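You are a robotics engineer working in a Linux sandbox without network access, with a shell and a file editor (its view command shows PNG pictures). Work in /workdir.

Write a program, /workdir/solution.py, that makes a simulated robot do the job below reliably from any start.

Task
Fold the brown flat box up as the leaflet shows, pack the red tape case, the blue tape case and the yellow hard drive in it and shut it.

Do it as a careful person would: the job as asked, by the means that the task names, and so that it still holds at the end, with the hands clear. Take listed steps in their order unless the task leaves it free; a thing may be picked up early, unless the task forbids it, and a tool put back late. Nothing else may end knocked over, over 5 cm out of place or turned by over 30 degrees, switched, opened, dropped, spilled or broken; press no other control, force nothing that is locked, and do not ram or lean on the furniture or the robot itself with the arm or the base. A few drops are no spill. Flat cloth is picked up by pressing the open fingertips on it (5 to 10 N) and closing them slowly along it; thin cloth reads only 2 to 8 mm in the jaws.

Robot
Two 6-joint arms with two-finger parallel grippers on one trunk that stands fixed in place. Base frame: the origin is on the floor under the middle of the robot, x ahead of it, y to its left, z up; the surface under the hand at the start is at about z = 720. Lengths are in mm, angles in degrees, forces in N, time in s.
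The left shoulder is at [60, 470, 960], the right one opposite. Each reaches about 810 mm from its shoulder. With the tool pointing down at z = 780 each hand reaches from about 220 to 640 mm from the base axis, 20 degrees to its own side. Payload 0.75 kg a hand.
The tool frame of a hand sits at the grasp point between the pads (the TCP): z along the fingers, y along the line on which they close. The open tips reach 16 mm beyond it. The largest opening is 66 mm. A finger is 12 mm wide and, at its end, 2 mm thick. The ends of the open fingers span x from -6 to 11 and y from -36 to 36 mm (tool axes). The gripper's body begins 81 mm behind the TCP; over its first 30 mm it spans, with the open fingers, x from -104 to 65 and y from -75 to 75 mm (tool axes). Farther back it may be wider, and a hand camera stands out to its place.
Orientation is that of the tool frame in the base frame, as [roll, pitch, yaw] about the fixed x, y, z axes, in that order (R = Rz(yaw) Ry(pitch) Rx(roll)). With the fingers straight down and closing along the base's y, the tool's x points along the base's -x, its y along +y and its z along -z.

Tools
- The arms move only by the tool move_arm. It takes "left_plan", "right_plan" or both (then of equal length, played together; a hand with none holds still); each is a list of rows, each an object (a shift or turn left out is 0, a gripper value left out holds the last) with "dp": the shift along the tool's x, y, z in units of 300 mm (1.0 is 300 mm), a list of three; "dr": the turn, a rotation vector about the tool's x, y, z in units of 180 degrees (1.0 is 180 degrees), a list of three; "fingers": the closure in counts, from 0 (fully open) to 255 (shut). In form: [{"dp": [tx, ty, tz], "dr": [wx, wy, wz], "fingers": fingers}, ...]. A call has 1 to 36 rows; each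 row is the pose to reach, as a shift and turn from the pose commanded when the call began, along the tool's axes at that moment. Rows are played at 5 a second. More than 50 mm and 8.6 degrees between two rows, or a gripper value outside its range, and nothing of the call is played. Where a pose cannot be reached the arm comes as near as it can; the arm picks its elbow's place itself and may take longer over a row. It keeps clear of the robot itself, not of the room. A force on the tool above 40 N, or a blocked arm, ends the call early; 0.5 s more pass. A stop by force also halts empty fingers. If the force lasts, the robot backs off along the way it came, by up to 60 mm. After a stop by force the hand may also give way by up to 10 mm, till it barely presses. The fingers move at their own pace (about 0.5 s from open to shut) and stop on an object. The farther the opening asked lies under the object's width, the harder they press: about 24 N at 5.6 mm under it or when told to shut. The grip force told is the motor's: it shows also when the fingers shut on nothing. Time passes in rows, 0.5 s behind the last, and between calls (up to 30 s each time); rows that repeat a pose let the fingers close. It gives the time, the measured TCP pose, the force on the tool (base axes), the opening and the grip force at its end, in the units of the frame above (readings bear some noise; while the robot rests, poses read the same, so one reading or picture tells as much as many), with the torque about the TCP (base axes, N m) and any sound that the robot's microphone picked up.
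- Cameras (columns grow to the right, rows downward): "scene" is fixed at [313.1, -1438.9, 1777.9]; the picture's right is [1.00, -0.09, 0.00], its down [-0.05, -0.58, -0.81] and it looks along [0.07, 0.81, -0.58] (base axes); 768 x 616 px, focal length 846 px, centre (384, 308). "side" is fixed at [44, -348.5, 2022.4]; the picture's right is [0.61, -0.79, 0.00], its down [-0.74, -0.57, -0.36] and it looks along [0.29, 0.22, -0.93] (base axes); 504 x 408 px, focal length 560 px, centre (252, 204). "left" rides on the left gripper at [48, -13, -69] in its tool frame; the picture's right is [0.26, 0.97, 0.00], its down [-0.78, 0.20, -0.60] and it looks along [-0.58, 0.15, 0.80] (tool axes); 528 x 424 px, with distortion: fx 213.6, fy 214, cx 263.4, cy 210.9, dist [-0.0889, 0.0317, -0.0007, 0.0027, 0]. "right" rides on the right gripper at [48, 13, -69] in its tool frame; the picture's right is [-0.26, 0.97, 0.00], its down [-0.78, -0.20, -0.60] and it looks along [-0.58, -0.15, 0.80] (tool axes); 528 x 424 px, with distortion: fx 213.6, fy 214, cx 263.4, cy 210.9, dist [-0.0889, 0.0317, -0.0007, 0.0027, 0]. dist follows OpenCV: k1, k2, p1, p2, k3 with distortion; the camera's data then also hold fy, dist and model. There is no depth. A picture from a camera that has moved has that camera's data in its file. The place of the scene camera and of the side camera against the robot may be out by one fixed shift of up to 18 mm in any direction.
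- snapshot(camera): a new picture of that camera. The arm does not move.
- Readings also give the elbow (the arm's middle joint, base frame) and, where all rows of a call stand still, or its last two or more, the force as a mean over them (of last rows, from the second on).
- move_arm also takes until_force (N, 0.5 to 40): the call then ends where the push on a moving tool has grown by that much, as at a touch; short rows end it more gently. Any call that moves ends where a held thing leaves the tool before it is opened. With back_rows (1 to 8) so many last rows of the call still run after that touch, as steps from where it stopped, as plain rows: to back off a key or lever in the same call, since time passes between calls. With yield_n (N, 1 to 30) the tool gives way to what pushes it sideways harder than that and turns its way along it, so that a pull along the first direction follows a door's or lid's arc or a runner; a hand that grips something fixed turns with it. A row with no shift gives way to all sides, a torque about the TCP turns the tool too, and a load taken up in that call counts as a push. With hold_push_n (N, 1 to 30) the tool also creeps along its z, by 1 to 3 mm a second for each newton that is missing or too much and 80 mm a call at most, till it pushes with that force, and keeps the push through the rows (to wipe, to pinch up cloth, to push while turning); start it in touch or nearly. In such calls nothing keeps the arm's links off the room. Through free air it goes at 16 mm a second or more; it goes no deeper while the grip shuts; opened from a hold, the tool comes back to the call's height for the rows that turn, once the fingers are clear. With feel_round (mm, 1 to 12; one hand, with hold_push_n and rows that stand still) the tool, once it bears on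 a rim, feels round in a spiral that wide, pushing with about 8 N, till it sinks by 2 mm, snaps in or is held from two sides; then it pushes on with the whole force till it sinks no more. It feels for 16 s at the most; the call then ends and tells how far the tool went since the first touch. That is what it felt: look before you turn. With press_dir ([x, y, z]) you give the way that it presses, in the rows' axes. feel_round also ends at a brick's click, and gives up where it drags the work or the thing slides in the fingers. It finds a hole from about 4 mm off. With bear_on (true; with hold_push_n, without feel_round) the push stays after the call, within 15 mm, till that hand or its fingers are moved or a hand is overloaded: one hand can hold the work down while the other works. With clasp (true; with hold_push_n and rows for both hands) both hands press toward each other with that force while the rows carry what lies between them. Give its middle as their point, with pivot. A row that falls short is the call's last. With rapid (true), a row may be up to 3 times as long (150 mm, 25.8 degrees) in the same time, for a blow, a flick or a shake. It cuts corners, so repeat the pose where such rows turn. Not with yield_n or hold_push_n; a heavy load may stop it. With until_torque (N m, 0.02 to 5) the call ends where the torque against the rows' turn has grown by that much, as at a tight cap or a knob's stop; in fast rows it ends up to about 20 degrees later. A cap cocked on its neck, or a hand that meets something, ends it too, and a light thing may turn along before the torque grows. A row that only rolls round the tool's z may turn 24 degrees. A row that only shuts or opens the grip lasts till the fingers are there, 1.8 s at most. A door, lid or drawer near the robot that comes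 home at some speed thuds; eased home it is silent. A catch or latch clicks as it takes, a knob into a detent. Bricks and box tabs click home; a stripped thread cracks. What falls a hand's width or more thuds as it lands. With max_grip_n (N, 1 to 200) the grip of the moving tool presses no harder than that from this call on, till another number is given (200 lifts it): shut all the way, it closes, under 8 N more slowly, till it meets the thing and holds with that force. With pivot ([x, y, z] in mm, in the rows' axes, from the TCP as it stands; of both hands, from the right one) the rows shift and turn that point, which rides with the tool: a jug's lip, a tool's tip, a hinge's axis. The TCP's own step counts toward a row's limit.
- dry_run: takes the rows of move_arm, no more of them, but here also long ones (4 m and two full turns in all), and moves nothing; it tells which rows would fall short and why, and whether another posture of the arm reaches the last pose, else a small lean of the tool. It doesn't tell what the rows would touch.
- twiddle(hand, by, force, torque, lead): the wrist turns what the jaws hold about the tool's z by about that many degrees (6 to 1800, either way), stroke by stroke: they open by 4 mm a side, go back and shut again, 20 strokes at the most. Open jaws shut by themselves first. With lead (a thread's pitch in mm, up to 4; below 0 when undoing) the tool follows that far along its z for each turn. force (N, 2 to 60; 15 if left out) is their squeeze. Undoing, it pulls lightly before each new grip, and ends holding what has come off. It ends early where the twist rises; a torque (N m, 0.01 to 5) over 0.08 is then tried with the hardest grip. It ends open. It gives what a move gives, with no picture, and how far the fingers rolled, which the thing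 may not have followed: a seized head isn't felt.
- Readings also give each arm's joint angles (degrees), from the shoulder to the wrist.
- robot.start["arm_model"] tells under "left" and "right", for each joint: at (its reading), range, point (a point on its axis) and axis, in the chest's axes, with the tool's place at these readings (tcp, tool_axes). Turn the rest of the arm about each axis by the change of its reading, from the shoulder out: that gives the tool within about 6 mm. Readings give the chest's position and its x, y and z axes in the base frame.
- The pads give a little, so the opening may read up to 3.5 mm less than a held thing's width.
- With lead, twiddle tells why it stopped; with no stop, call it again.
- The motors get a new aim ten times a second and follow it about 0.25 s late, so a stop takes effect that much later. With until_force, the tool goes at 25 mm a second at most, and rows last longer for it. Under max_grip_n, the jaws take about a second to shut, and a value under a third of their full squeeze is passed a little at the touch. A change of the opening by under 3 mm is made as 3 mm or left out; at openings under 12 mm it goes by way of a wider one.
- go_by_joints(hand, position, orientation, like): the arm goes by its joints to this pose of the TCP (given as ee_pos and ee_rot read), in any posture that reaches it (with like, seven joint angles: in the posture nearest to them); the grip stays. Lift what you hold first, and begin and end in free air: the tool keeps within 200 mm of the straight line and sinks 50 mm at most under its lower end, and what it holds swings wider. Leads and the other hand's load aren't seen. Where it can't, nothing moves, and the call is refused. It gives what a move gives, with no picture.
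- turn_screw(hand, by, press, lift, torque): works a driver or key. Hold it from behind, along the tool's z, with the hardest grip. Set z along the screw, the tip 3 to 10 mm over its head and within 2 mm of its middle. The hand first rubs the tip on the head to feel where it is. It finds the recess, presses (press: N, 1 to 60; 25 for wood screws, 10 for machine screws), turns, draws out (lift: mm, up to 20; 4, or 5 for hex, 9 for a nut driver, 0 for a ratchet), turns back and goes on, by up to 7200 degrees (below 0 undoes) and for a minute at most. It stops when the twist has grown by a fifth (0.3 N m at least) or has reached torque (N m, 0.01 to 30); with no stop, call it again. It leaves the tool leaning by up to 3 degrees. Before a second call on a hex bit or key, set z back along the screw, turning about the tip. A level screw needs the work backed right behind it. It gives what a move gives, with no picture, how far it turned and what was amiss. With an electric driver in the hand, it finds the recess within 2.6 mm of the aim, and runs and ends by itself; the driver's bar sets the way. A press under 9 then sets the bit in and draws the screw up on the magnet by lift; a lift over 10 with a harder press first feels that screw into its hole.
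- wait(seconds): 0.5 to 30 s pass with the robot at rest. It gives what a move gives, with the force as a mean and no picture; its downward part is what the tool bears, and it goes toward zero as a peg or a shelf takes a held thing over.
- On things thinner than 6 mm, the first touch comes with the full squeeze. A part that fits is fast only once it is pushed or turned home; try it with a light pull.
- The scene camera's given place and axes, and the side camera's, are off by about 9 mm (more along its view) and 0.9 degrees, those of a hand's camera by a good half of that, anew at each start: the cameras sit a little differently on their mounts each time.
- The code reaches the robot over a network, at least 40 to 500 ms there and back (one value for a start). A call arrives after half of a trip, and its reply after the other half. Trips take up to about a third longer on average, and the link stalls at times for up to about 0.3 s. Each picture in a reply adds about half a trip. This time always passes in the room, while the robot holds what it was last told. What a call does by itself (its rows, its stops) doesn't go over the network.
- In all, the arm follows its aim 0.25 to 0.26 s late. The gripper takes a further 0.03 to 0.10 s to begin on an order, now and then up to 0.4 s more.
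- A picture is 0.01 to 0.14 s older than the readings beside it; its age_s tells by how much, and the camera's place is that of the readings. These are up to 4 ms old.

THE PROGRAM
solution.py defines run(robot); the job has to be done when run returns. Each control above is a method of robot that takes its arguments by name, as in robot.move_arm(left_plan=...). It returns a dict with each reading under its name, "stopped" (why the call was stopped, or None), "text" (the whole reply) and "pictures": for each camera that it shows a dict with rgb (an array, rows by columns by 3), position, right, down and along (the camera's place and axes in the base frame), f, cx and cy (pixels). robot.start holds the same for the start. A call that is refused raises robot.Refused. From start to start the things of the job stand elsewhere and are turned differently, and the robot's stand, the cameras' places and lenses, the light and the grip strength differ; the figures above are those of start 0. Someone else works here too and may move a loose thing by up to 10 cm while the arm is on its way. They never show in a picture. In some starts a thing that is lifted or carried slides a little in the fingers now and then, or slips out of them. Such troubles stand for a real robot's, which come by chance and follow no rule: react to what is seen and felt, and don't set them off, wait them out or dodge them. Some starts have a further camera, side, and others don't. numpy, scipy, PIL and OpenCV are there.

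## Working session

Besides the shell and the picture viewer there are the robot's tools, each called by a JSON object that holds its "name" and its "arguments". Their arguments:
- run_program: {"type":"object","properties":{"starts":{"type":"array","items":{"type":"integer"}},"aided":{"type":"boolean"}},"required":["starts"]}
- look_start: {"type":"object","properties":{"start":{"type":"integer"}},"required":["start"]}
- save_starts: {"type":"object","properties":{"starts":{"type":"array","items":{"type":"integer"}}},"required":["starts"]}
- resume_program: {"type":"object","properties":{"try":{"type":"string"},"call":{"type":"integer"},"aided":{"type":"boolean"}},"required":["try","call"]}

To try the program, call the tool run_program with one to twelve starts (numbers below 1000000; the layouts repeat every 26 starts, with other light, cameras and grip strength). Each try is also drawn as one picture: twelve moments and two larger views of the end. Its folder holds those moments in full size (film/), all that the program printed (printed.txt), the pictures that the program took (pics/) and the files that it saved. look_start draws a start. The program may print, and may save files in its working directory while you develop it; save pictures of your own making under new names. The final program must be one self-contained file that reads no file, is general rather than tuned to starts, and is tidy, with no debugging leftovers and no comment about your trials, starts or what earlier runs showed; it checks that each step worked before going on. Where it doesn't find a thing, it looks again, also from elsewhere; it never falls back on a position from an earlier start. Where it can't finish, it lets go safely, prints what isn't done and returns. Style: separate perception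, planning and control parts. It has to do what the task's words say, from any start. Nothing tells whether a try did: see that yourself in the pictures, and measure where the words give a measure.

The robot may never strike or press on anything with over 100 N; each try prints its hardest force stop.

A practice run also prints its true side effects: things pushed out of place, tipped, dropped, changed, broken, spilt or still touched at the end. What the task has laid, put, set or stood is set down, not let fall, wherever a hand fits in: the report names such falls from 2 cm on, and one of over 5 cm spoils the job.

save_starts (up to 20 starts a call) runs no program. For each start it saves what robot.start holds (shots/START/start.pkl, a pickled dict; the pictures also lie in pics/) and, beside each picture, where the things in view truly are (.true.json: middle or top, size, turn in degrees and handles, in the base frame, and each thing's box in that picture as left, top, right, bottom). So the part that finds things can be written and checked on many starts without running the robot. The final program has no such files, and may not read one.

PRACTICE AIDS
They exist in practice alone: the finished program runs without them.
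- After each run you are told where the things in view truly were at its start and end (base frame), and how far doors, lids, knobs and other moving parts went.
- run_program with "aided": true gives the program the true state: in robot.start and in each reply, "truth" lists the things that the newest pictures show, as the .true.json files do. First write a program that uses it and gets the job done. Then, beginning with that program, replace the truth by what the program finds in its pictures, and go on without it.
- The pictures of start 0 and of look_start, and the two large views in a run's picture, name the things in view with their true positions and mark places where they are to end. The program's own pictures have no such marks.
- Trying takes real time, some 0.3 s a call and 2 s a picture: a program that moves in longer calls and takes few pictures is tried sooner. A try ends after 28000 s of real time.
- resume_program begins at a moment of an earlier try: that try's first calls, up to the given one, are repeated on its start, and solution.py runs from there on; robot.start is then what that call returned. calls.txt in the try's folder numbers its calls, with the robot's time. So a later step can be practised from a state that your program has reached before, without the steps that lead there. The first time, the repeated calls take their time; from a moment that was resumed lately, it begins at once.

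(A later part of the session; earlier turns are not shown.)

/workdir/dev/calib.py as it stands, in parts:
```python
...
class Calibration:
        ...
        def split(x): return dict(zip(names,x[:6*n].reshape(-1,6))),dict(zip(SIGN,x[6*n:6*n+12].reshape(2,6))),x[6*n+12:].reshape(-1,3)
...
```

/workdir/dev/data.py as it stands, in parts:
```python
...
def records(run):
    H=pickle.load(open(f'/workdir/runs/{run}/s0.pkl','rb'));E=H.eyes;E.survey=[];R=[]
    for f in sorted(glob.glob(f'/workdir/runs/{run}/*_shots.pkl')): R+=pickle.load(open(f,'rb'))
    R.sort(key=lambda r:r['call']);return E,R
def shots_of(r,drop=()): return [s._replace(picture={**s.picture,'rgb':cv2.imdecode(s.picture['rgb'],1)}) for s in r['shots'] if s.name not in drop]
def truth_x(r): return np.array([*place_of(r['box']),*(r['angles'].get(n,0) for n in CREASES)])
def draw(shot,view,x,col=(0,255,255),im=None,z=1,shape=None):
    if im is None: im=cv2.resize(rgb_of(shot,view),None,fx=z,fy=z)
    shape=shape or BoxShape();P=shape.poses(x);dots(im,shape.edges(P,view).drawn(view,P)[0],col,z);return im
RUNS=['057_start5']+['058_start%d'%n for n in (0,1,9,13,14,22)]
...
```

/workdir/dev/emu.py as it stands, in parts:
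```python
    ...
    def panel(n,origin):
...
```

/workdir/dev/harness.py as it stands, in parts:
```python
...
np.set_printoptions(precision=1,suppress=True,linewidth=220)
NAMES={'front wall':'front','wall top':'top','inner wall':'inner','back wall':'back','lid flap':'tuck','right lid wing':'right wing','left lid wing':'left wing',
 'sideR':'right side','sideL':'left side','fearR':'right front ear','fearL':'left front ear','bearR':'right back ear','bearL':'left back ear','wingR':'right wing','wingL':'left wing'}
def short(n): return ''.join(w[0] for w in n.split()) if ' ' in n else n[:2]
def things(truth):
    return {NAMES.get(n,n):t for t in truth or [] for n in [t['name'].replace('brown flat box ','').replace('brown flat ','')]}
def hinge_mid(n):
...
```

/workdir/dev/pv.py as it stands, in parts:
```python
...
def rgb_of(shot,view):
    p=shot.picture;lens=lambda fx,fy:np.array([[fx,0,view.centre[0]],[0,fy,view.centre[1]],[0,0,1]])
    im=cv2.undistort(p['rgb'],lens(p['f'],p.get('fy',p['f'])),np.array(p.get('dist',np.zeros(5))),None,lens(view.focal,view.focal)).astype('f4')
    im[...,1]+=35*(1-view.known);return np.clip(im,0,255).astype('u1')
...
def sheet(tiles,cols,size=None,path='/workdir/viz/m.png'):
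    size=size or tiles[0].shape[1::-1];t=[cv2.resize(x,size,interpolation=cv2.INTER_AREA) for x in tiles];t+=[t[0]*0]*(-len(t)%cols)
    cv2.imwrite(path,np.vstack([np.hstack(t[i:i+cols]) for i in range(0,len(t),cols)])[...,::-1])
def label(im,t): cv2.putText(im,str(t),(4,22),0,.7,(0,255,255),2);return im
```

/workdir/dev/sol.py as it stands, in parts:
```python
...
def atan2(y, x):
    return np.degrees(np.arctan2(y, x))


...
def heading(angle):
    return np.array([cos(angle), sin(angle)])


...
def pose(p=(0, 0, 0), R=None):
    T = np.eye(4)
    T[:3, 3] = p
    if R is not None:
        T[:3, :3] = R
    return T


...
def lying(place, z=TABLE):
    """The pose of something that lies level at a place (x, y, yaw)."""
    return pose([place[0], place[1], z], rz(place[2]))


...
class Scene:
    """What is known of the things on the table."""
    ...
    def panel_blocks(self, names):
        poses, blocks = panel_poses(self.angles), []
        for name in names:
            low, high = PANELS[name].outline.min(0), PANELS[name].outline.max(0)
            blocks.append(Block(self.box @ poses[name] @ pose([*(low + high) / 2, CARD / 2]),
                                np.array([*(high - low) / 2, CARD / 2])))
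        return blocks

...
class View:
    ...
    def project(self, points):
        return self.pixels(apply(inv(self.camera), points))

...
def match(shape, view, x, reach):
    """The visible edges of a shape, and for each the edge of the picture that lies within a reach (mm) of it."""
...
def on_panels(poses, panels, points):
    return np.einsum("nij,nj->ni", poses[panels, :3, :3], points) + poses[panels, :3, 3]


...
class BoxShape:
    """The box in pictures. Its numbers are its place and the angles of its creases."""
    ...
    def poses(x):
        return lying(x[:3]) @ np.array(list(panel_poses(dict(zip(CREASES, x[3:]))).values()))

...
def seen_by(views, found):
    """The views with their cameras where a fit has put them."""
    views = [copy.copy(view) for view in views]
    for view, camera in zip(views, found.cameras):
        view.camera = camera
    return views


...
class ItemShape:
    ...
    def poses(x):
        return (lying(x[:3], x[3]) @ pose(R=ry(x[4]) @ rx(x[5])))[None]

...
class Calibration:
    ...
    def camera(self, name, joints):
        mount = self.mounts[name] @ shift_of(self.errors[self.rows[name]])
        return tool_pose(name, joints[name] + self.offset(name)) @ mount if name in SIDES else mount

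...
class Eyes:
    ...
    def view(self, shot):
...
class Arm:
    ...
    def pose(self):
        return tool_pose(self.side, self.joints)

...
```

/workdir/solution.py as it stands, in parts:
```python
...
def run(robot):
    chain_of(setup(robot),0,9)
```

```bash
cd /workdir/dev; export OMP_NUM_THREADS=1 OPENBLAS_NUM_THREADS=1; sed -i 's/E=H.eyes;E.survey=\[\];R=\[\]/E=H.eyes;E.__class__=Eyes;E.survey=[];R=[]/' data.py; time python3 t9.py
```

```text
check 242 ok 234 cpu 0.2 pose p50/p95 [0.3 0.4 0.1] [1.  1.5 0.3]
study 197 ok 182 cpu 0.6 pose p50/p95 [0.4 0.3 0.1] [1.  1.4 0.3]
fr -1.7+-2.9; to -6.7+-5.2; in -1.8+-2.5; ba -0.2+-23.3; li -0.1+-28.0; tu -8.1+-6.7; rs -2.7+-5.1; rfe 1.0+-0.8; rbe -2.7+-1.7; rw -2.6+-1.5; ls -0.9+-3.2; lfe 0.4+-5.2; lbe -0.4+-1.3; lw -0.4+-2.0; 
5 268 s ok leriscsi [-0.8  0.   0.1] (890, 1152) lead 36 *to=8-7
5 287 s ok leriscsi [-0.8 -0.  -0. ] (873, 1136) lead 37 *to=13-7
5 301 s ok riscsi [-1.  -0.2  0. ] (893, 1139) lead 30 *to=24-7
5 314 s ok riscsi [-0.7 -0.3  0.1] (815, 1126) lead 36 *to=35-8
5 327 s ok riscsi [-0.8 -0.3  0.1] (818, 1126) lead 32 *to=46-8
5 343 s ok riscsi [-0.6 -0.6 -0.1] (893, 1124) lead 45 *to=69-8
5 379 s ok lescsi [-0.1 -1.9 -0.3] (453, 554) lead 21 *fr=30-9 *to=63+10 ls=78+7
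5 401 s NO lescsi [-3.   4.  -0.4] None lead 0 *fr=89+1 *to=80+5 *in=99-4 rs=89-15 rfe=90-21 lfe=90-21
5 509 s ok riscsi [-1.2 -1.   0.3] (813, 1274) lead 18 to=80+9 in=99-8 *tu=18-13 rfe=90+8 lfe=90+7
5 610 s ok leriscsi [-2.  -0.4 -0.1] (279, 752) lead 11 *ba=32+13 *li=0+125 tu=52-21 rfe=90+10 rw=93-11 lfe=90+8 lw=90+35
5 654 c NO leriscsi [ 5.7 -2.2 -1.9] None lead 0 
5 706 s ok riscsi [-1.4 -1.5 -0.2] (657, 1161) lead 99 tu=52+18 rfe=90+9 lw=90+16
5 720 c NO leriscsi [-1.3 -1.4 -0.1] None lead 0 
5 745 c NO leriscsi [-1.8  0.1  0.3] None lead 0 
5 754 s ok leriscsi [-0.  -1.5 -0.1] (473, 720) lead 15 fr=89+12 to=82-7 in=97+26 *li=67-0 *tu=52-3 lbe=90-8
5 772 s ok leriscsi [-0.5 -0.1  0.2] (901, 1257) lead 16 *ba=87-1 *li=95-2 *tu=82-14 rw=91-14 lw=90-16
0 315 s ok lescsi [-0.  -0.1 -0. ] (681, 937) lead 55 *to=17-7
0 329 s ok riscsi [-0.5 -0.5  0.1] (696, 889) lead 30 *to=30-8
0 342 s ok riscsi [-0.4 -0.8 -0.1] (709, 988) lead 34 *to=41-8
0 360 s ok riscsi [-0.4 -1.   0. ] (801, 981) lead 45 *to=71-12
0 396 s ok lescsi [-0.4 -1.2 -0.1] (444, 656) lead 42 *fr=28-1 *to=64-7 in=1+12
0 419 s NO lescsi [ 0.2 -1.9 -0.1] (342, 552) lead 2 *fr=49+46 *to=72+8 *in=37+62 rfe=86-15 lfe=87+9
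0 436 s NO lescsi [-0.2 -0.3 -0.1] (465, 606) lead 0 *fr=34-6 *to=72+19 *in=36+26
0 531 s NO riscsi [ 0.6 -0.  -0.1] (839, 1122) lead 1 rfe=90+12 *rw=18-19
0 601 s NO riscsi [-0.2  1.6  0.4] None lead 0 to=80+11 in=98-9 *tu=0+20 rfe=90+10
0 618 s NO riscsi [-0.5  1.4  0.3] None lead 0 *tu=0+20
0 653 s ok riscsi [ 0.5 -1.3  0. ] (688, 1194) lead 64 li=0+7 *tu=22-10 rfe=90+9
0 774 s ok leriscsi [ 0.  -2.   0.2] (470, 694) lead 11 to=81+7 tu=56-14 rfe=90+8 lfe=90+7 *lbe=95+1 lw=95+8
0 789 s ok riscsi [-0.7 -0.9 -0. ] (362, 817) lead 11 to=81+7 *ba=27+9 *li=-0-2 tu=56-13 rfe=90+8 rw=97-7 lfe=90+7 lw=89+15
0 807 c NO leriscsi [-0.7 -0.7 -0.1] None lead 0 
0 849 c NO leriscsi [-0.2 -1.5 -0. ] None lead 0 
0 898 c NO leriscsi [-0.1 -1.3 -0. ] None lead 0 
0 914 c NO lescsi [-0.1 -0.   0. ] None lead 0 
0 931 s ok leriscsi [ 0.1 -1.9  0.2] (562, 776) lead 16 to=82+10 *li=66-0 *tu=55-2 rbe=93-8 rw=97-15 lw=89-17
0 950 s ok leriscsi [-1.  -0.4 -0. ] (807, 1217) lead 23 fr=89+11 to=83+11 *ba=88-0 *li=95-5 *tu=84-15 rfe=90-10 rbe=89-8 rw=96-12 lfe=90+8 lbe=95-12 lw=89-21
1 54 s ok leriscsi [0.3 0.3 0. ] (565, 672) lead 10 *rs=18-18 rfe=0+7
1 208 s ok lescsi [-0.1  0.2  0.1] (460, 600) lead 4 *lfe=-14+13
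1 220 s ok lescsi [0.1 0.1 0. ] (455, 597) lead 5 *lfe=-10+6
1 240 s NO lescsi [0.1 0.4 0.1] (432, 571) lead 1 *lfe=-14-3
1 277 s NO lescsi [0.  0.3 0. ] (459, 586) lead 2 *lfe=-14-3
9 197 s NO leriscsi [-0.1 -0.7  0.1] (363, 411) lead 0 *rbe=71-1
9 248 s NO lescsi [-0.4 -0.3  0. ] (329, 371) lead 3 *rfe=53+1
9 352 s ok riscsi [-0.9 -1.1 -0.1] (786, 1062) lead 53 *to=47-6
9 370 s ok riscsi [-1.2 -0.8  0.1] (834, 1061) lead 42 *to=72-7
9 406 s ok lescsi [-0.7 -0.2 -0.1] (427, 469) lead 17 *fr=28-4 *to=64+6
9 429 s ok lescsi [-0.4 -0.5  0. ] (404, 458) lead 18 *fr=89-1 *to=81+4 *in=98-4 rfe=90-16 lfe=90+7
9 496 s ok riscsi [-0.4 -0.2 -0. ] (624, 723) lead 32 to=81+7 rfe=90+12 lfe=90+11 *lw=19-1
9 513 s ok riscsi [-0.5  0.5  0.3] (608, 759) lead 26 to=81+8 in=98-7 rfe=90+12 lfe=90+11 *lw=89-1
9 558 s ok riscsi [ 0.4 -0.  -0.2] (725, 864) lead 44 *tu=52-6 rfe=90+10 lfe=90+10
9 639 s ok riscsi [ 0.1 -0.1 -0. ] (588, 738) lead 10 tu=52-7 rfe=90+8 lfe=90+12 *lbe=92-4
9 661 s ok riscsi [-0.6 -0.5 -0.3] (538, 741) lead 71 *ba=32+0 *li=0-1 tu=52-19 rfe=90+8 lfe=90+12
9 782 s ok leriscsi [ 0.5 -0.9 -0. ] (348, 464) lead 9 *li=68-0 *tu=52+1 rfe=90+8 lfe=90+13
9 800 s ok leriscsi [ 0.3 -0.5 -0.2] (674, 763) lead 5 *ba=86+0 *li=83-0 *tu=90-3 rfe=90+10 rbe=89+19 rw=91-12 lfe=90+9
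9 814 s ok lescsi [ 0.1 -0.3 -0. ] (531, 594) lead 17 to=89-20 *ba=86-0 *li=83+0 *tu=90-16 rfe=90+10 rbe=89+19 rw=91-32 lfe=90+9
9 829 s ok lescsi [-0.1  0.6  0. ] (485, 548) lead 16 to=89-23 *ba=86-1 *li=83+1 *tu=90-15 rbe=89+26 lfe=90-7
9 844 s ok lescsi [ 0.3  0.1 -0. ] (478, 545) lead 11 to=89-19 *ba=86-1 *li=83+0 *tu=90-15 rbe=89+26 rw=91-12
9 859 s NO lescsi [-0.3  1.8 -0.1] (551, 676) lead 2 fr=89+15 to=89-10 *ba=86-4 *li=83+4 *tu=90+2 rbe=89+24 rw=91-11
13 186 s NO riscsi [-0.5 -0.6  0. ] (400, 483) lead 2 *lbe=-10+2
13 198 s NO riscsi [-0.3 -0.8  0.1] (389, 483) lead 2 *lbe=-9-1
13 209 s NO riscsi [-0.7 -0.8  0.1] (397, 487) lead 3 *lbe=-10-3
13 221 s NO riscsi [-0.6 -0.8  0.1] (404, 488) lead 1 rs=92+8 *lbe=-10-3
14 52 s ok riscsi [ 0.6 -0.2 -0.1] (414, 502) lead 11 *rs=18-19 rbe=0+8
14 135 s ok riscsi [ 0.9 -0.4  0. ] (582, 668) lead 36 *ls=85+6
22 84 s ok riscsi [0.1 0.  0.1] (605, 705) lead 99 rs=42-20 rfe=0+9
22 333 s ok riscsi [ 0.1 -0.5 -0.1] (719, 1075) lead 33 *to=34-8
22 349 s ok riscsi [ 0.  -0.5  0. ] (739, 1081) lead 44 *to=45-9
22 367 s ok riscsi [-0.1 -0.9 -0.2] (790, 1060) lead 49 *to=70-9
22 526 s ok riscsi [ 0.9  1.4 -0.1] (668, 1116) lead 34 in=95-9 *tu=20-13 rfe=90+9 lfe=90+9
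22 616 s ok riscsi [0.7 3.1 0.6] (141, 358) lead 7 *ba=33+93 *li=0-1 rfe=90+10 rw=91+22 lfe=90+9
22 672 c NO riscsi [-8.2 -3.5  2.5] None lead 0 
real	1m33.197s
user	2m46.758s
sys	0m0.937s
```

```bash
cd /workdir/dev; export OMP_NUM_THREADS=1 OPENBLAS_NUM_THREADS=1; cat > t10.py <<'E'
"""overlay of truth on crops: t10.py run:call:cam:panel[:half] ..."""
from data import *
tiles=[];cache={}
for a in sys.argv[1:]:
    run,call,cam,panel,*h=a.split(':');run=[r for r in glob.glob('/workdir/runs/*_start'+run.split('/')[-1]) if os.path.exists(r+'/s0.pkl') and ('/' not in run or r[14:17]==run.split('/')[0])][-1][14:]
    E,R=cache.setdefault(run,records(run));r=[r for r in R if r['call']==int(call)][0];shots=shots_of(r);views=[E.view(s) for s in shots];x=truth_x(r)
    f=fit(BoxShape(),views,x,np.r_[5,5,1,[.1]*len(CREASES)],(8,4,2));views=seen_by(views,f);x=f.x
    s,v=[(s,v) for s,v in zip(shots,views) if s.name.startswith(cam)][0];S=Scene(lying(x[:3]),dict(zip(CREASES,x[3:])))
    c=v.project(S.panel_blocks([n for n in NAMES if short(n)==panel])[0].pose[:3,3]);h=int(h[0]) if h else 90;z=540/(2*h)
    im=cv2.resize(rgb_of(s,v),None,fx=z,fy=z,interpolation=cv2.INTER_CUBIC);draw(s,v,x,im=im,z=z)
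    im=cv2.getRectSubPix(im,(540,440),tuple(float(u) for u in c*z));tiles.append(label(im,a))
sheet(tiles,3)
E
python3 t10.py 5:314:ri:in 5:314:sc:in:60 5:509:ri:tu 1:54:ri:rs 5:610:ri:li:200 5:610:sc:li:120 9:496:ri:fl:150 22:616:ri:li:200 22:616:sc:li:150
```

```text
Traceback (most recent call last):
  File "/workdir/dev/t10.py", line 9, in <module>
    c=v.project(S.panel_blocks([n for n in NAMES if short(n)==panel])[0].pose[:3,3]);h=int(h[0]) if h else 90;z=540/(2*h)
                ~~~~~~~~~~~~~~~~~~~~~~~~~~~~~~~~~~~~~~~~~~~~~~~~~~~~~^^^
IndexError: list index out of range
```

View /workdir/viz/m.png

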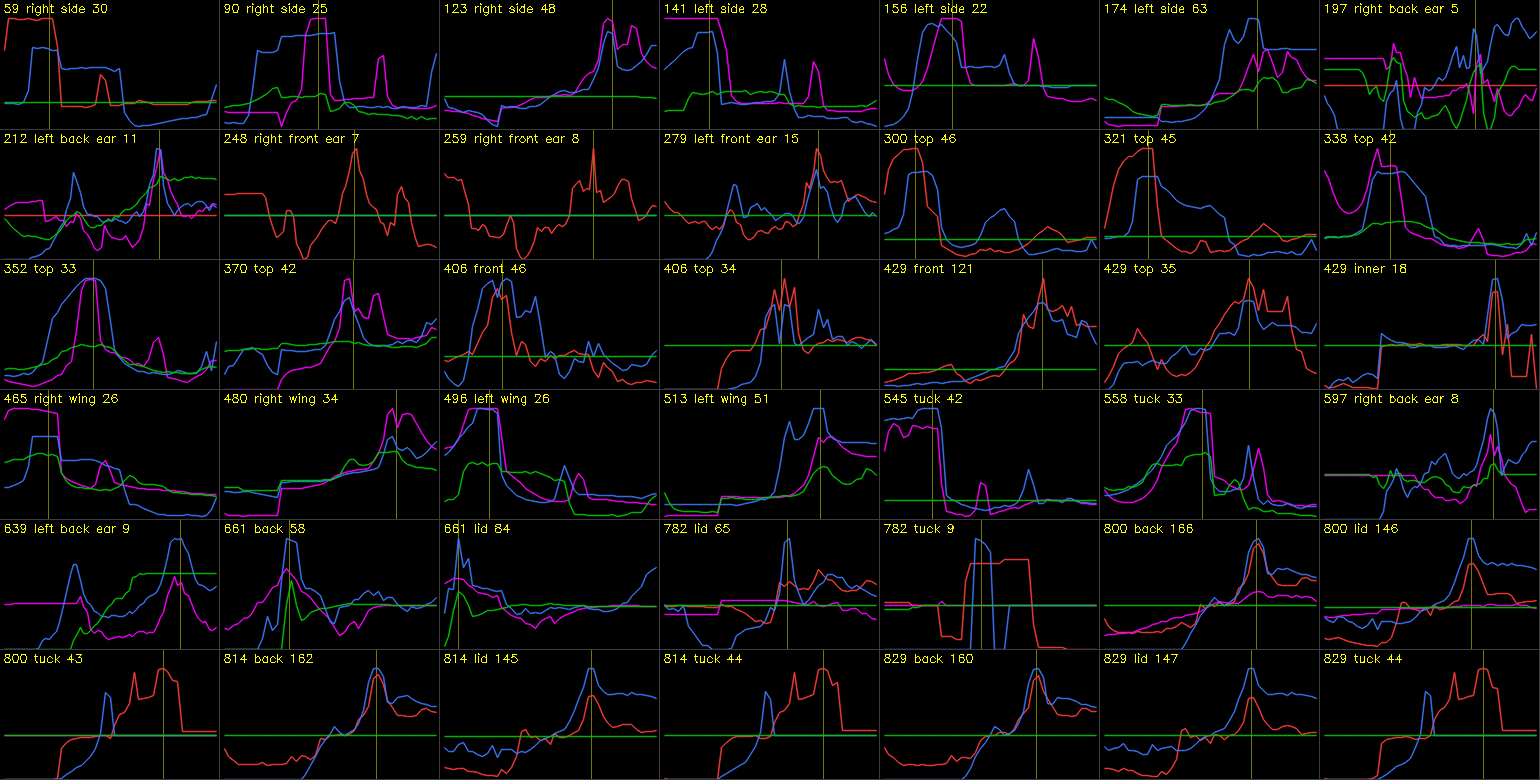

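```bash
cd /workdir/dev; export OMP_NUM_THREADS=1 OPENBLAS_NUM_THREADS=1; sed -i 's/for n in NAMES if/for n in PANELS if/' t10.py; sed -i "s/^NAMES={'front wall'/TRUE_NAMES={'front wall'/; s/return {NAMES.get/return {TRUE_NAMES.get/" harness.py; rm ../viz/m.png; python3 t10.py 5:314:ri:in 5:314:sc:in:60 5:509:ri:tu 1:54:ri:rs 5:610:ri:li:200 5:610:sc:li:120 9:496:ri:fl:150 22:616:ri:li:200 22:616:sc:li:150
```

```text
Traceback (most recent call last):
  File "/workdir/dev/t10.py", line 6, in <module>
    E,R=cache.setdefault(run,records(run));r=[r for r in R if r['call']==int(call)][0];shots=shots_of(r);views=[E.view(s) for s in shots];x=truth_x(r)
                                             ~~~~~~~~~~~~~~~~~~~~~~~~~~~~~~~~~~~~~~^^^
IndexError: list index out of range
```

View /workdir/viz/m.png

```text
The path /workdir/viz/m.png does not exist. Please provide a valid path.
```

```bash
cd /workdir/dev; export OMP_NUM_THREADS=1 OPENBLAS_NUM_THREADS=1; sed -i "s/in glob.glob('\/workdir\/runs\/\*_start'+run.split('\/')\[-1\])/in sorted(glob.glob('\/workdir\/runs\/*_start'+run.split('\/')[-1]))/" t10.py; python3 t10.py 5:314:ri:in 5:314:sc:in:60 5:509:ri:tu 1:54:ri:rs 5:610:ri:li:200 5:610:sc:li:120 9:496:ri:fl:150 22:616:ri:li:200 22:616:sc:li:150
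```

```text
(no output)
```

View /workdir/viz/m.png

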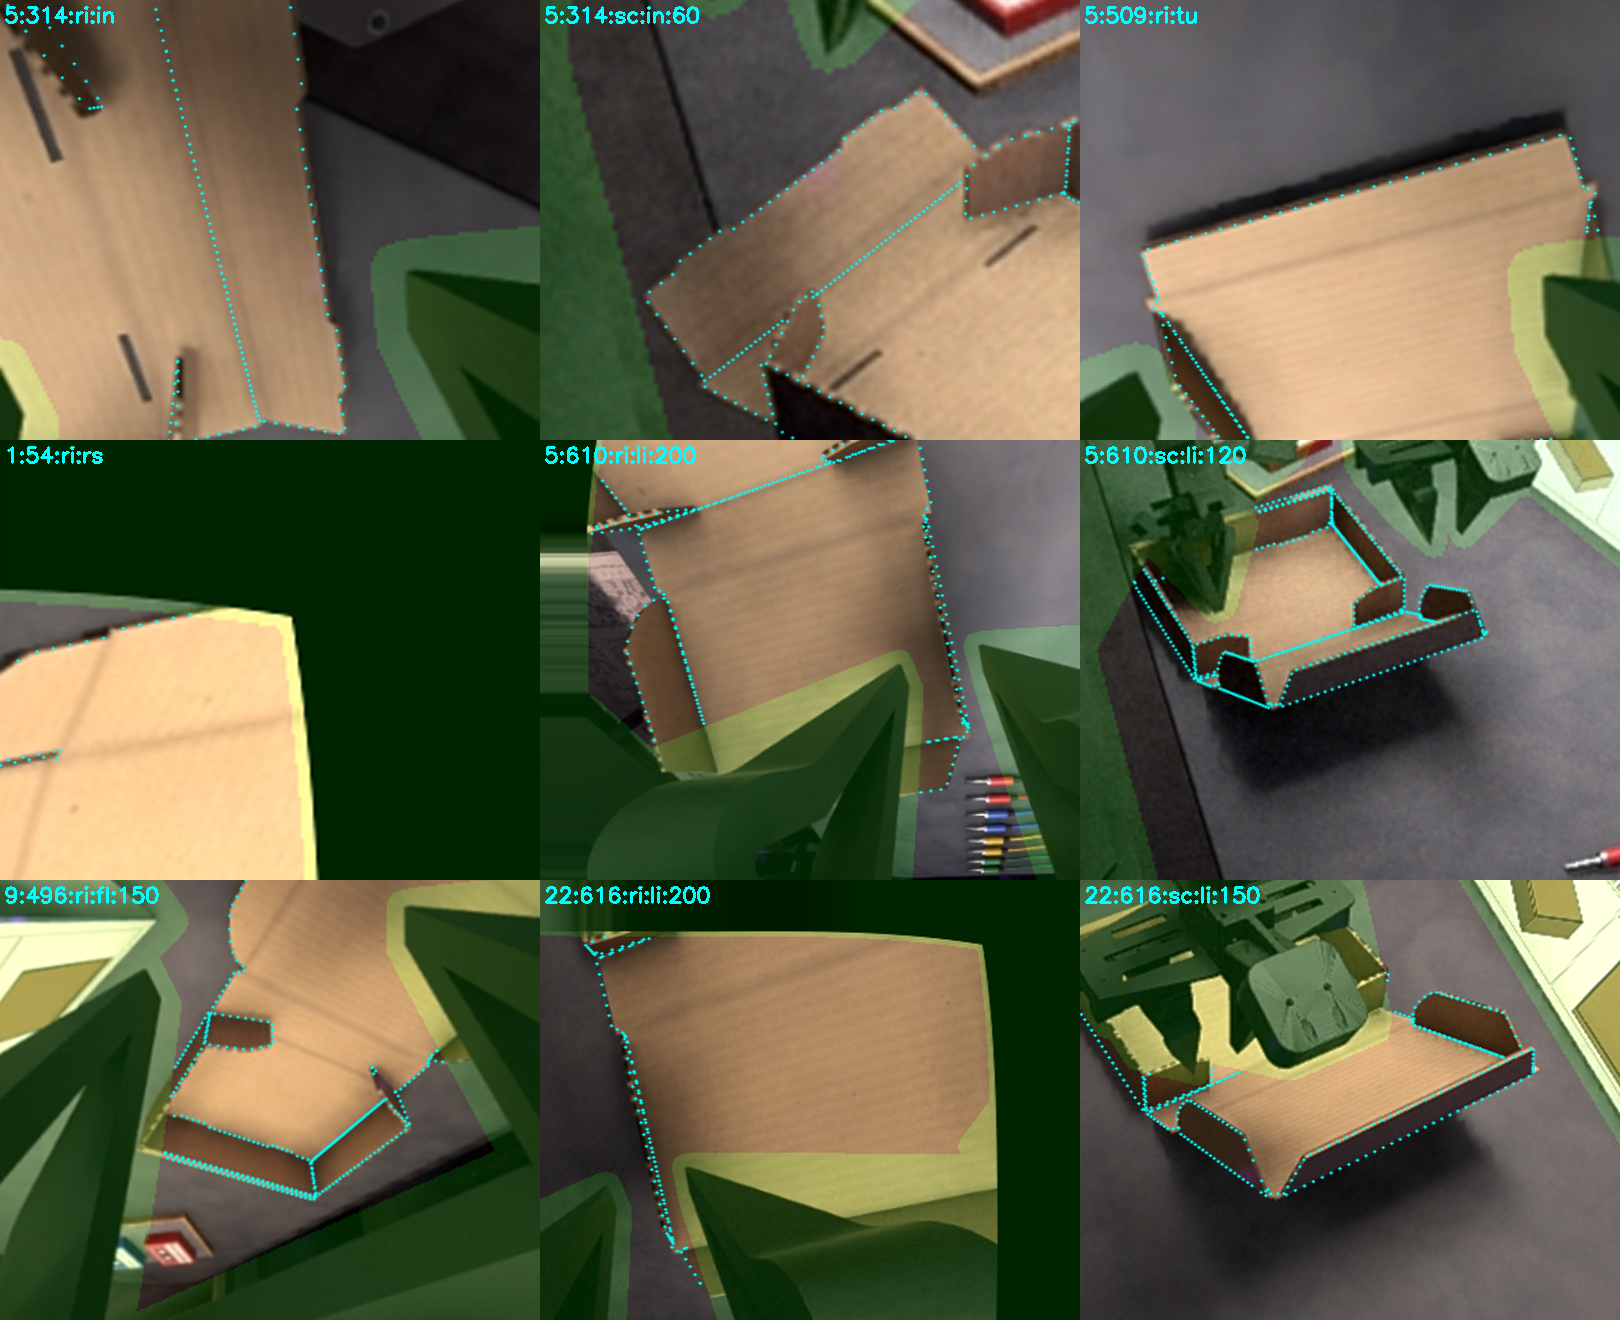

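```bash
cd /workdir/dev; export OMP_NUM_THREADS=1 OPENBLAS_NUM_THREADS=1; cat > t11.py <<'E'
"""edge residuals with true angles; found/sought of right and wrong fits"""
from data import *
def one(run):
    E,R=records(run);rows=[];shares=[];rng=np.random.default_rng(0);sh=BoxShape()
    for r in R[::2]:
        views=[E.view(s) for s in shots_of(r)];x=truth_x(r);f=fit(sh,views,x,np.r_[5,5,1,[.1]*len(CREASES)],(8,4,2));vs=seen_by(views,f);P=sh.poses(f.x)
        w=x.copy();w[:2]+=heading(rng.uniform(0,360))*rng.uniform(20,70);w[2]+=rng.uniform(-8,8);g=fit(sh,views,w,np.r_[20,20,5,[2]*len(CREASES)],(8,4,2))
        shares.append((x[3+CREASES.index('back')]>15,f.found/f.sought,g.found/g.sought if np.linalg.norm(g.x[:2]-f.x[:2])>6 else 0))
        for v in vs:
            e,aims,n,wt,noise=match(sh,v,f.x,2.5);at=e.at(P);px=v.project(at[:,0]);way=(e.places[:,1]-e.places[:,0])/3;up=e.places[:,0,2]>1.5
            out=np.cross(way,UP)*np.where(up,1,-1)[:,None];sens=((v.project(on_panels(P,e.part,e.places[:,0]+out))-px)*n).sum(1);res=((aims-px)*n).sum(1);free=np.abs(e.places[:,2,2]-e.places[:,0,2])>1
            dist=np.linalg.norm(at[:,0]-v.camera[:3,3],axis=1)
            for i in np.flatnonzero((wt>.5)&(sens>.6*v.focal/dist)): rows.append((v.name in SIDES,e.part[i],int(round(atan2(out[i,1],out[i,0])/90))%4,free[i],up[i],res[i]/sens[i],P[e.part[i],2,2]>.97))
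    return rows,shares
res=mp.Pool(2).map(one,RUNS);A=np.array(sum((a for a,_ in res),[]),float);S=np.array(sum((b for _,b in res),[]))
for k in (0,1): print('lid up',k,'right',np.percentile(S[S[:,0]==k,1],[0,5,50])*100,'wrong',np.percentile(S[S[:,0]==k,2],[50,95,100])*100)
for p,name in enumerate(PANELS):
    t=[]
    for d in range(4):
        m=(A[:,1]==p)&(A[:,2]==d)&(A[:,3]==1)&(A[:,4]==1);f=lambda m:'%.1f'%np.median(A[m,5]) if m.sum()>60 else '-'
        if m.sum()>200: t.append('%s %s/%s (%s/%s)'%('+x +y -x -y'.split()[d],*(f(m&(A[:,0]==h)&(A[:,6]==fl)) for h in (1,0) for fl in (1,0))))
    print(short(name),*t,sep=' | ')
for h in (1,0): print('hand',h,*['free%d up%d %.2f'%(fr,up,np.median(A[(A[:,0]==h)&(A[:,3]==fr)&(A[:,4]==up),5])) for fr in (0,1) for up in (0,1)])
E
python3 t11.py
```

```text
lid up 0 right [49.4 58.  71.5] wrong [10.9 28.5 40.1]
lid up 1 right [43.  46.7 62. ] wrong [15.  29.9 34.9]
fl
fr | +x 0.2/- (0.6/-) | -x 0.1/- (0.5/-)
to
in | +x -0.2/-0.3 (-0.2/-) | -x -0.1/- (0.1/-) | -y 0.1/0.2 (0.2/0.9)
ba | +x -1.2/-1.3 (-0.8/-) | +y 0.9/- (2.0/-) | -x -1.0/- (-0.9/-)
li | +x 0.7/- (1.2/-) | +y 1.7/- (2.1/-) | -x 0.8/- (1.2/-)
tu | +x 0.3/-0.4 (0.3/-) | +y -0.1/-0.2 (-0.3/-0.1) | -x 0.2/0.1 (0.3/-)
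rs | +x -0.0/0.5 (0.0/2.3)
rfe | +x -/0.0 (-/1.5) | -x -/-0.0 (-/0.5)
rbe | +x -/-0.7 (-/0.7) | +y -/-0.5 (-/-) | -x -/-0.2 (-/-)
rw | +x -0.1/0.2 (-0.1/1.4) | +y -0.2/- (-0.0/0.3) | -y -0.3/- (-0.8/-)
ls | -x -0.0/-0.0 (0.0/-0.1)
lfe | +x -0.5/1.1 (-0.7/0.7) | -x -/0.0 (0.1/-3.5)
lbe | +x -/-0.2 (0.0/0.1) | +y -/-1.0 (0.0/0.2) | -x -/-1.2 (0.1/-0.0)
lw | +y -0.2/-0.2 (-0.1/-) | -x -0.0/-0.1 (-0.1/-3.2) | -y -/- (-0.7/-)
hand 1 free0 up0 0.09 free0 up1 0.03 free1 up0 -0.12 free1 up1 -0.03
hand 0 free0 up0 0.19 free0 up1 0.08 free1 up0 -1.47 free1 up1 -0.09
```

```bash
cd /workdir; wc -l src/*.py; ls dev; cat dev/harness.py
```

```text
    27 src/00_head.py
   142 src/10_geometry.py
   148 src/20_arms.py
   137 src/30_box.py
   163 src/40_views.py
   251 src/42_shapes.py
   202 src/45_eyes.py
   433 src/50_motions.py
   262 src/55_choice.py
   205 src/60_control.py
   238 src/70_hands.py
   276 src/80_fold.py
    66 src/85_pack.py
    21 src/90_run.py
  2571 total
__pycache__
box.py
build.py
calib.py
cam.py
clear.py
ctl.py
data.py
dry.py
e1.py
e2.py
e3.py
e4.py
e5.py
e6.py
ed.py
emu.py
exp.py
f1.py
f2.py
f3.py
f4.py
f5.py
f6.py
fit0.pkl
fit0.py
fit1.py
fit2.py
fit3.py
fit4.py
fit5.py
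g1.py
g2.py
g3.py
g4.py
g5.py
h1.py
harness.py
kin.py
last.sh
layouts.py
m1.py
m2.py
m3.py
mont.py
p0.py
p1.py
pv.py
see.py
show.sh
skills.py
sol.py
t.py
t1.py
t10.py
t11.py
t2.py
t3.py
t4.py
t5.py
t6.py
t7.py
t8.py
t9.py
t_find.py
t_leaf.py
t_ortho.py
t_sag.py
t_vary.py
v1.py
v2.py
v3.py
why.py
x1.py
"""dev harness: truth in place of perception, logging, save/load"""
import sys,pickle,traceback,time
import sol
from sol import *
np.set_printoptions(precision=1,suppress=True,linewidth=220)
TRUE_NAMES={'front wall':'front','wall top':'top','inner wall':'inner','back wall':'back','lid flap':'tuck','right lid wing':'right wing','left lid wing':'left wing',
 'sideR':'right side','sideL':'left side','fearR':'right front ear','fearL':'left front ear','bearR':'right back ear','bearL':'left back ear','wingR':'right wing','wingL':'left wing'}
def short(n): return ''.join(w[0] for w in n.split()) if ' ' in n else n[:2]
def things(truth):
    return {TRUE_NAMES.get(n,n):t for t in truth or [] for n in [t['name'].replace('brown flat box ','').replace('brown flat ','')]}
def hinge_mid(n):
    p=PANELS[n];ax=np.abs(p.axis);on=p.outline[np.abs((p.outline-p.hinge)@ax[::-1])<1]@ax
    return np.r_[np.array(p.hinge)*ax[::-1]+ax*(on.max()+on.min())/2,1.5]
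class DevRig(Rig):
    calls=0;verbose=True;t=0
    def __init__(s,robot):
        super().__init__(robot);s.known={};s.now={};s.shots=[];s.take(robot.start)
    def take(s,r):
        s.now=things(r.get('truth'));s.known.update(s.now)
    def call(s,name,**kw):
        s.calls+=1;r=super().call(name,**kw);s.last=r;s.take(r);s.t=r.get('t',getattr(s,'t',0))
        for l in r['text'].split('\n'):
            if l and not l.startswith(('t:','left_','right_','chest','left joints','right joints','taken','stops so far')): print('TEXT',s.calls,l[:200])
        for side in SIDES:
          if side+'_plan' in kw and s.verbose and name=='move_arm' and apply(s.arms[side].pose,TIP)[2]<TABLE+s.verbose: s.report(side,len(kw[side+'_plan']))
        return r
    def log(s,side,r,tag=''):
        a=s.arms[side];c=joints_for(side,a.command,a.q);T=tool_pose(side,a.q)
        Jr=np.array([rotvec(tool_pose(side,a.q+d)[:3,:3]@T[:3,:3].T) for d in np.eye(6)*1e-3]).T*1e3
        tau=jacobian(side,a.q,np.zeros(3)).T@a.force*np.degrees(1e-3)+Jr.T@np.array(r[side+'_torque'])
        s.__dict__.setdefault('data',[]).append(dict(tag=tag,side=side,cmd=c,q=a.q.copy(),tau=tau,F=a.force.copy(),aim=a.aim.copy(),sense=a.sense.copy(),load=a.load.copy(),push=a.push.copy()))
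    def true_angles(s): return {n:s.known[n]['now'] for n in CREASES if n in s.known}
    def true_box(s):
        b=s.known['box'];x=np.array([*b['centre'][:2],b['yaw']]);F=panel_poses({**dict.fromkeys(CREASES,0.),**s.true_angles()})
        ns=[n for n in CREASES if 'pivot' in s.now.get(n,{}) and 'wing' not in n and 'ear' not in n]
        if len(ns)>2 and 'box' in s.now:
            P=np.array([apply(F[n],hinge_mid(n)) for n in ns]+[[0,0,1.5]]);Q=np.array([s.now[n]['pivot'] for n in ns]+[b['centre']])
            x=least_squares(lambda x:(apply(lying(x),P)-Q)[:,:2].ravel(),x).x
        return lying(x)
    def state(s):
        b=s.known.get('box',{});a=s.true_angles();last=getattr(s,'shown',{});ch={n:v for n,v in a.items() if abs(v-last.get(n,0))>=2.5};s.shown={**last,**ch}
        return 'box %s %s%s %s'%([int(v) for v in b.get('centre',[])[:2]],b.get('yaw'),' tilt%s'%b['tilt'] if b.get('tilt') else '',' '.join('%s=%.0f'%(short(n),v) for n,v in ch.items()))
    def report(s,side,n):
        if 'box' not in s.known: return
        a=s.arms[side];B=s.true_box();f=lambda v:'[%s]'%' '.join('%.0f'%x for x in v)
        print('%d %s%d tip %s miss %s F %s gap %.0f g%.0f | %s'%(s.calls,side[0],n,f(apply(inv(B)@a.pose,TIP)),f(a.miss@B[:3,:3]),f(a.force@B[:3,:3]),a.gap,s.last[side+'_grasp_force'],s.state()))
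class TruthEyes(Eyes):
    """real survey; afterwards the truth drives and the pictures are recorded"""
    recording=None;live=False
    def shot(s,name,picture=None):
        shot=super().shot(name,picture)
        if s.recording is not None: s.recording.append(shot)
        return shot
    def views_of(s,point):
        s.recording=[];v=super().views_of(point);s.last,s.recording=s.recording,None;return v
    def note(s,kind,arg):
        rig=s.rig;items={n:lying([*t['centre'][:2],t['yaw']],t['foot_top_z'][0]) for n,t in rig.known.items() if n in ITEM_SIZES}
        shots=[x._replace(picture={**x.picture,'rgb':cv2.imencode('.png',x.picture['rgb'])[1]}) for x in s.last]
        rig.shots.append(dict(call=rig.calls,kind=kind,arg=arg,shots=shots,scene=copy.deepcopy(replace(s.scene,bystanders={})),box=rig.true_box(),angles=rig.true_angles(),items=items,now=list(rig.now),hold=None))
        s.scene.box=rig.true_box();s.scene.angles.update(rig.true_angles());s.scene.items.update(items)
        S=s.scene;S.packed[:]=[n for n,T in S.items.items() if (np.abs((inv(S.box)@T)[:2,3])<[100,75]).all()]
        return True
    def check_box(s,views): return s.note('check',None)
    def study_box(s,views,touched):
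        s.note('study',touched);print(s.rig.calls,'t%.0f'%s.rig.t,'look',*map(short,touched),s.rig.state());return True
    def place_item(s,name,views):
        if not s.live: return super().place_item(name,views)
        s.note('item',name);S=s.scene;T=inv(S.box)@S.items[name];print(s.rig.calls,'item',name[:3],np.r_[T[:3,3],wrap(place_of(T)[2],180)].round());return True
def setup(robot,eyes=TruthEyes):
    rig=DevRig(robot);rig.verbose=0;scene=Scene();return Hands(rig,eyes(rig,scene,robot.start),scene)
def survey_report(hands):
    S,E,rig=hands.scene,hands.eyes,hands.rig;c=E.calibration
    print('survey',[sum(n==k for n,*_ in c.sightings) for k in c.mounts],'greys',{k[:2]:(np.median(v,0)*100).round() for k,v in E.greys.items() if v},'offsets',c.offset('left'),c.offset('right'))
    if 'box' in rig.known: print('box err',wrap(place_of(S.box)-place_of(rig.true_box())),'items',*[np.r_[T[:3,3]+[0,0,8]-rig.known[n]['centre'],wrap(place_of(T)[2]-rig.known[n]['yaw'],180)] for n,T in S.items.items() if n in rig.known])
def chain_of(hands,first=0,last=9):
    for i,(what,step) in list(enumerate(job(hands).items()))[first:last]:
        t=time.process_time()
        try: step()
        except (Stuck,Mishap) as e:
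            print('STOPPED in',what,':',e);save(hands,'stop');hands.retire();return
        except Exception: save(hands,'stop');raise
        if i==0: survey_report(hands);hands.eyes.live=True
        print('== done',what,'cpu %.0f'%(time.process_time()-t),end=' ');save(hands,'s%d'%i)
    if last==9: hands.retire();print('FINISHED',hands.rig.state() if 'box' in hands.rig.known else '')
def save(hands,name):
    rig=hands.rig;r,shots=rig.robot,rig.shots;rig.robot=None;rig.shots=[];pickle.dump(hands,open(name+'.pkl','wb'));rig.robot=r
    hands.eyes.survey=[]
    if shots: pickle.dump(shots,open(name+'_shots.pkl','wb'))
    print('saved',name,'at call',rig.calls,'t',rig.t)
def load(robot,path):
    hands=pickle.load(open('/workdir/runs/'+path+'.pkl','rb'));hands.rig.robot=robot;hands.eyes.live=True;hands.eyes.survey=[];return hands
def guard(main):
    def run(robot):
        try: main(robot)
        except Exception: traceback.print_exc(file=sys.stdout)
        print(' '*3000)
    return run
```

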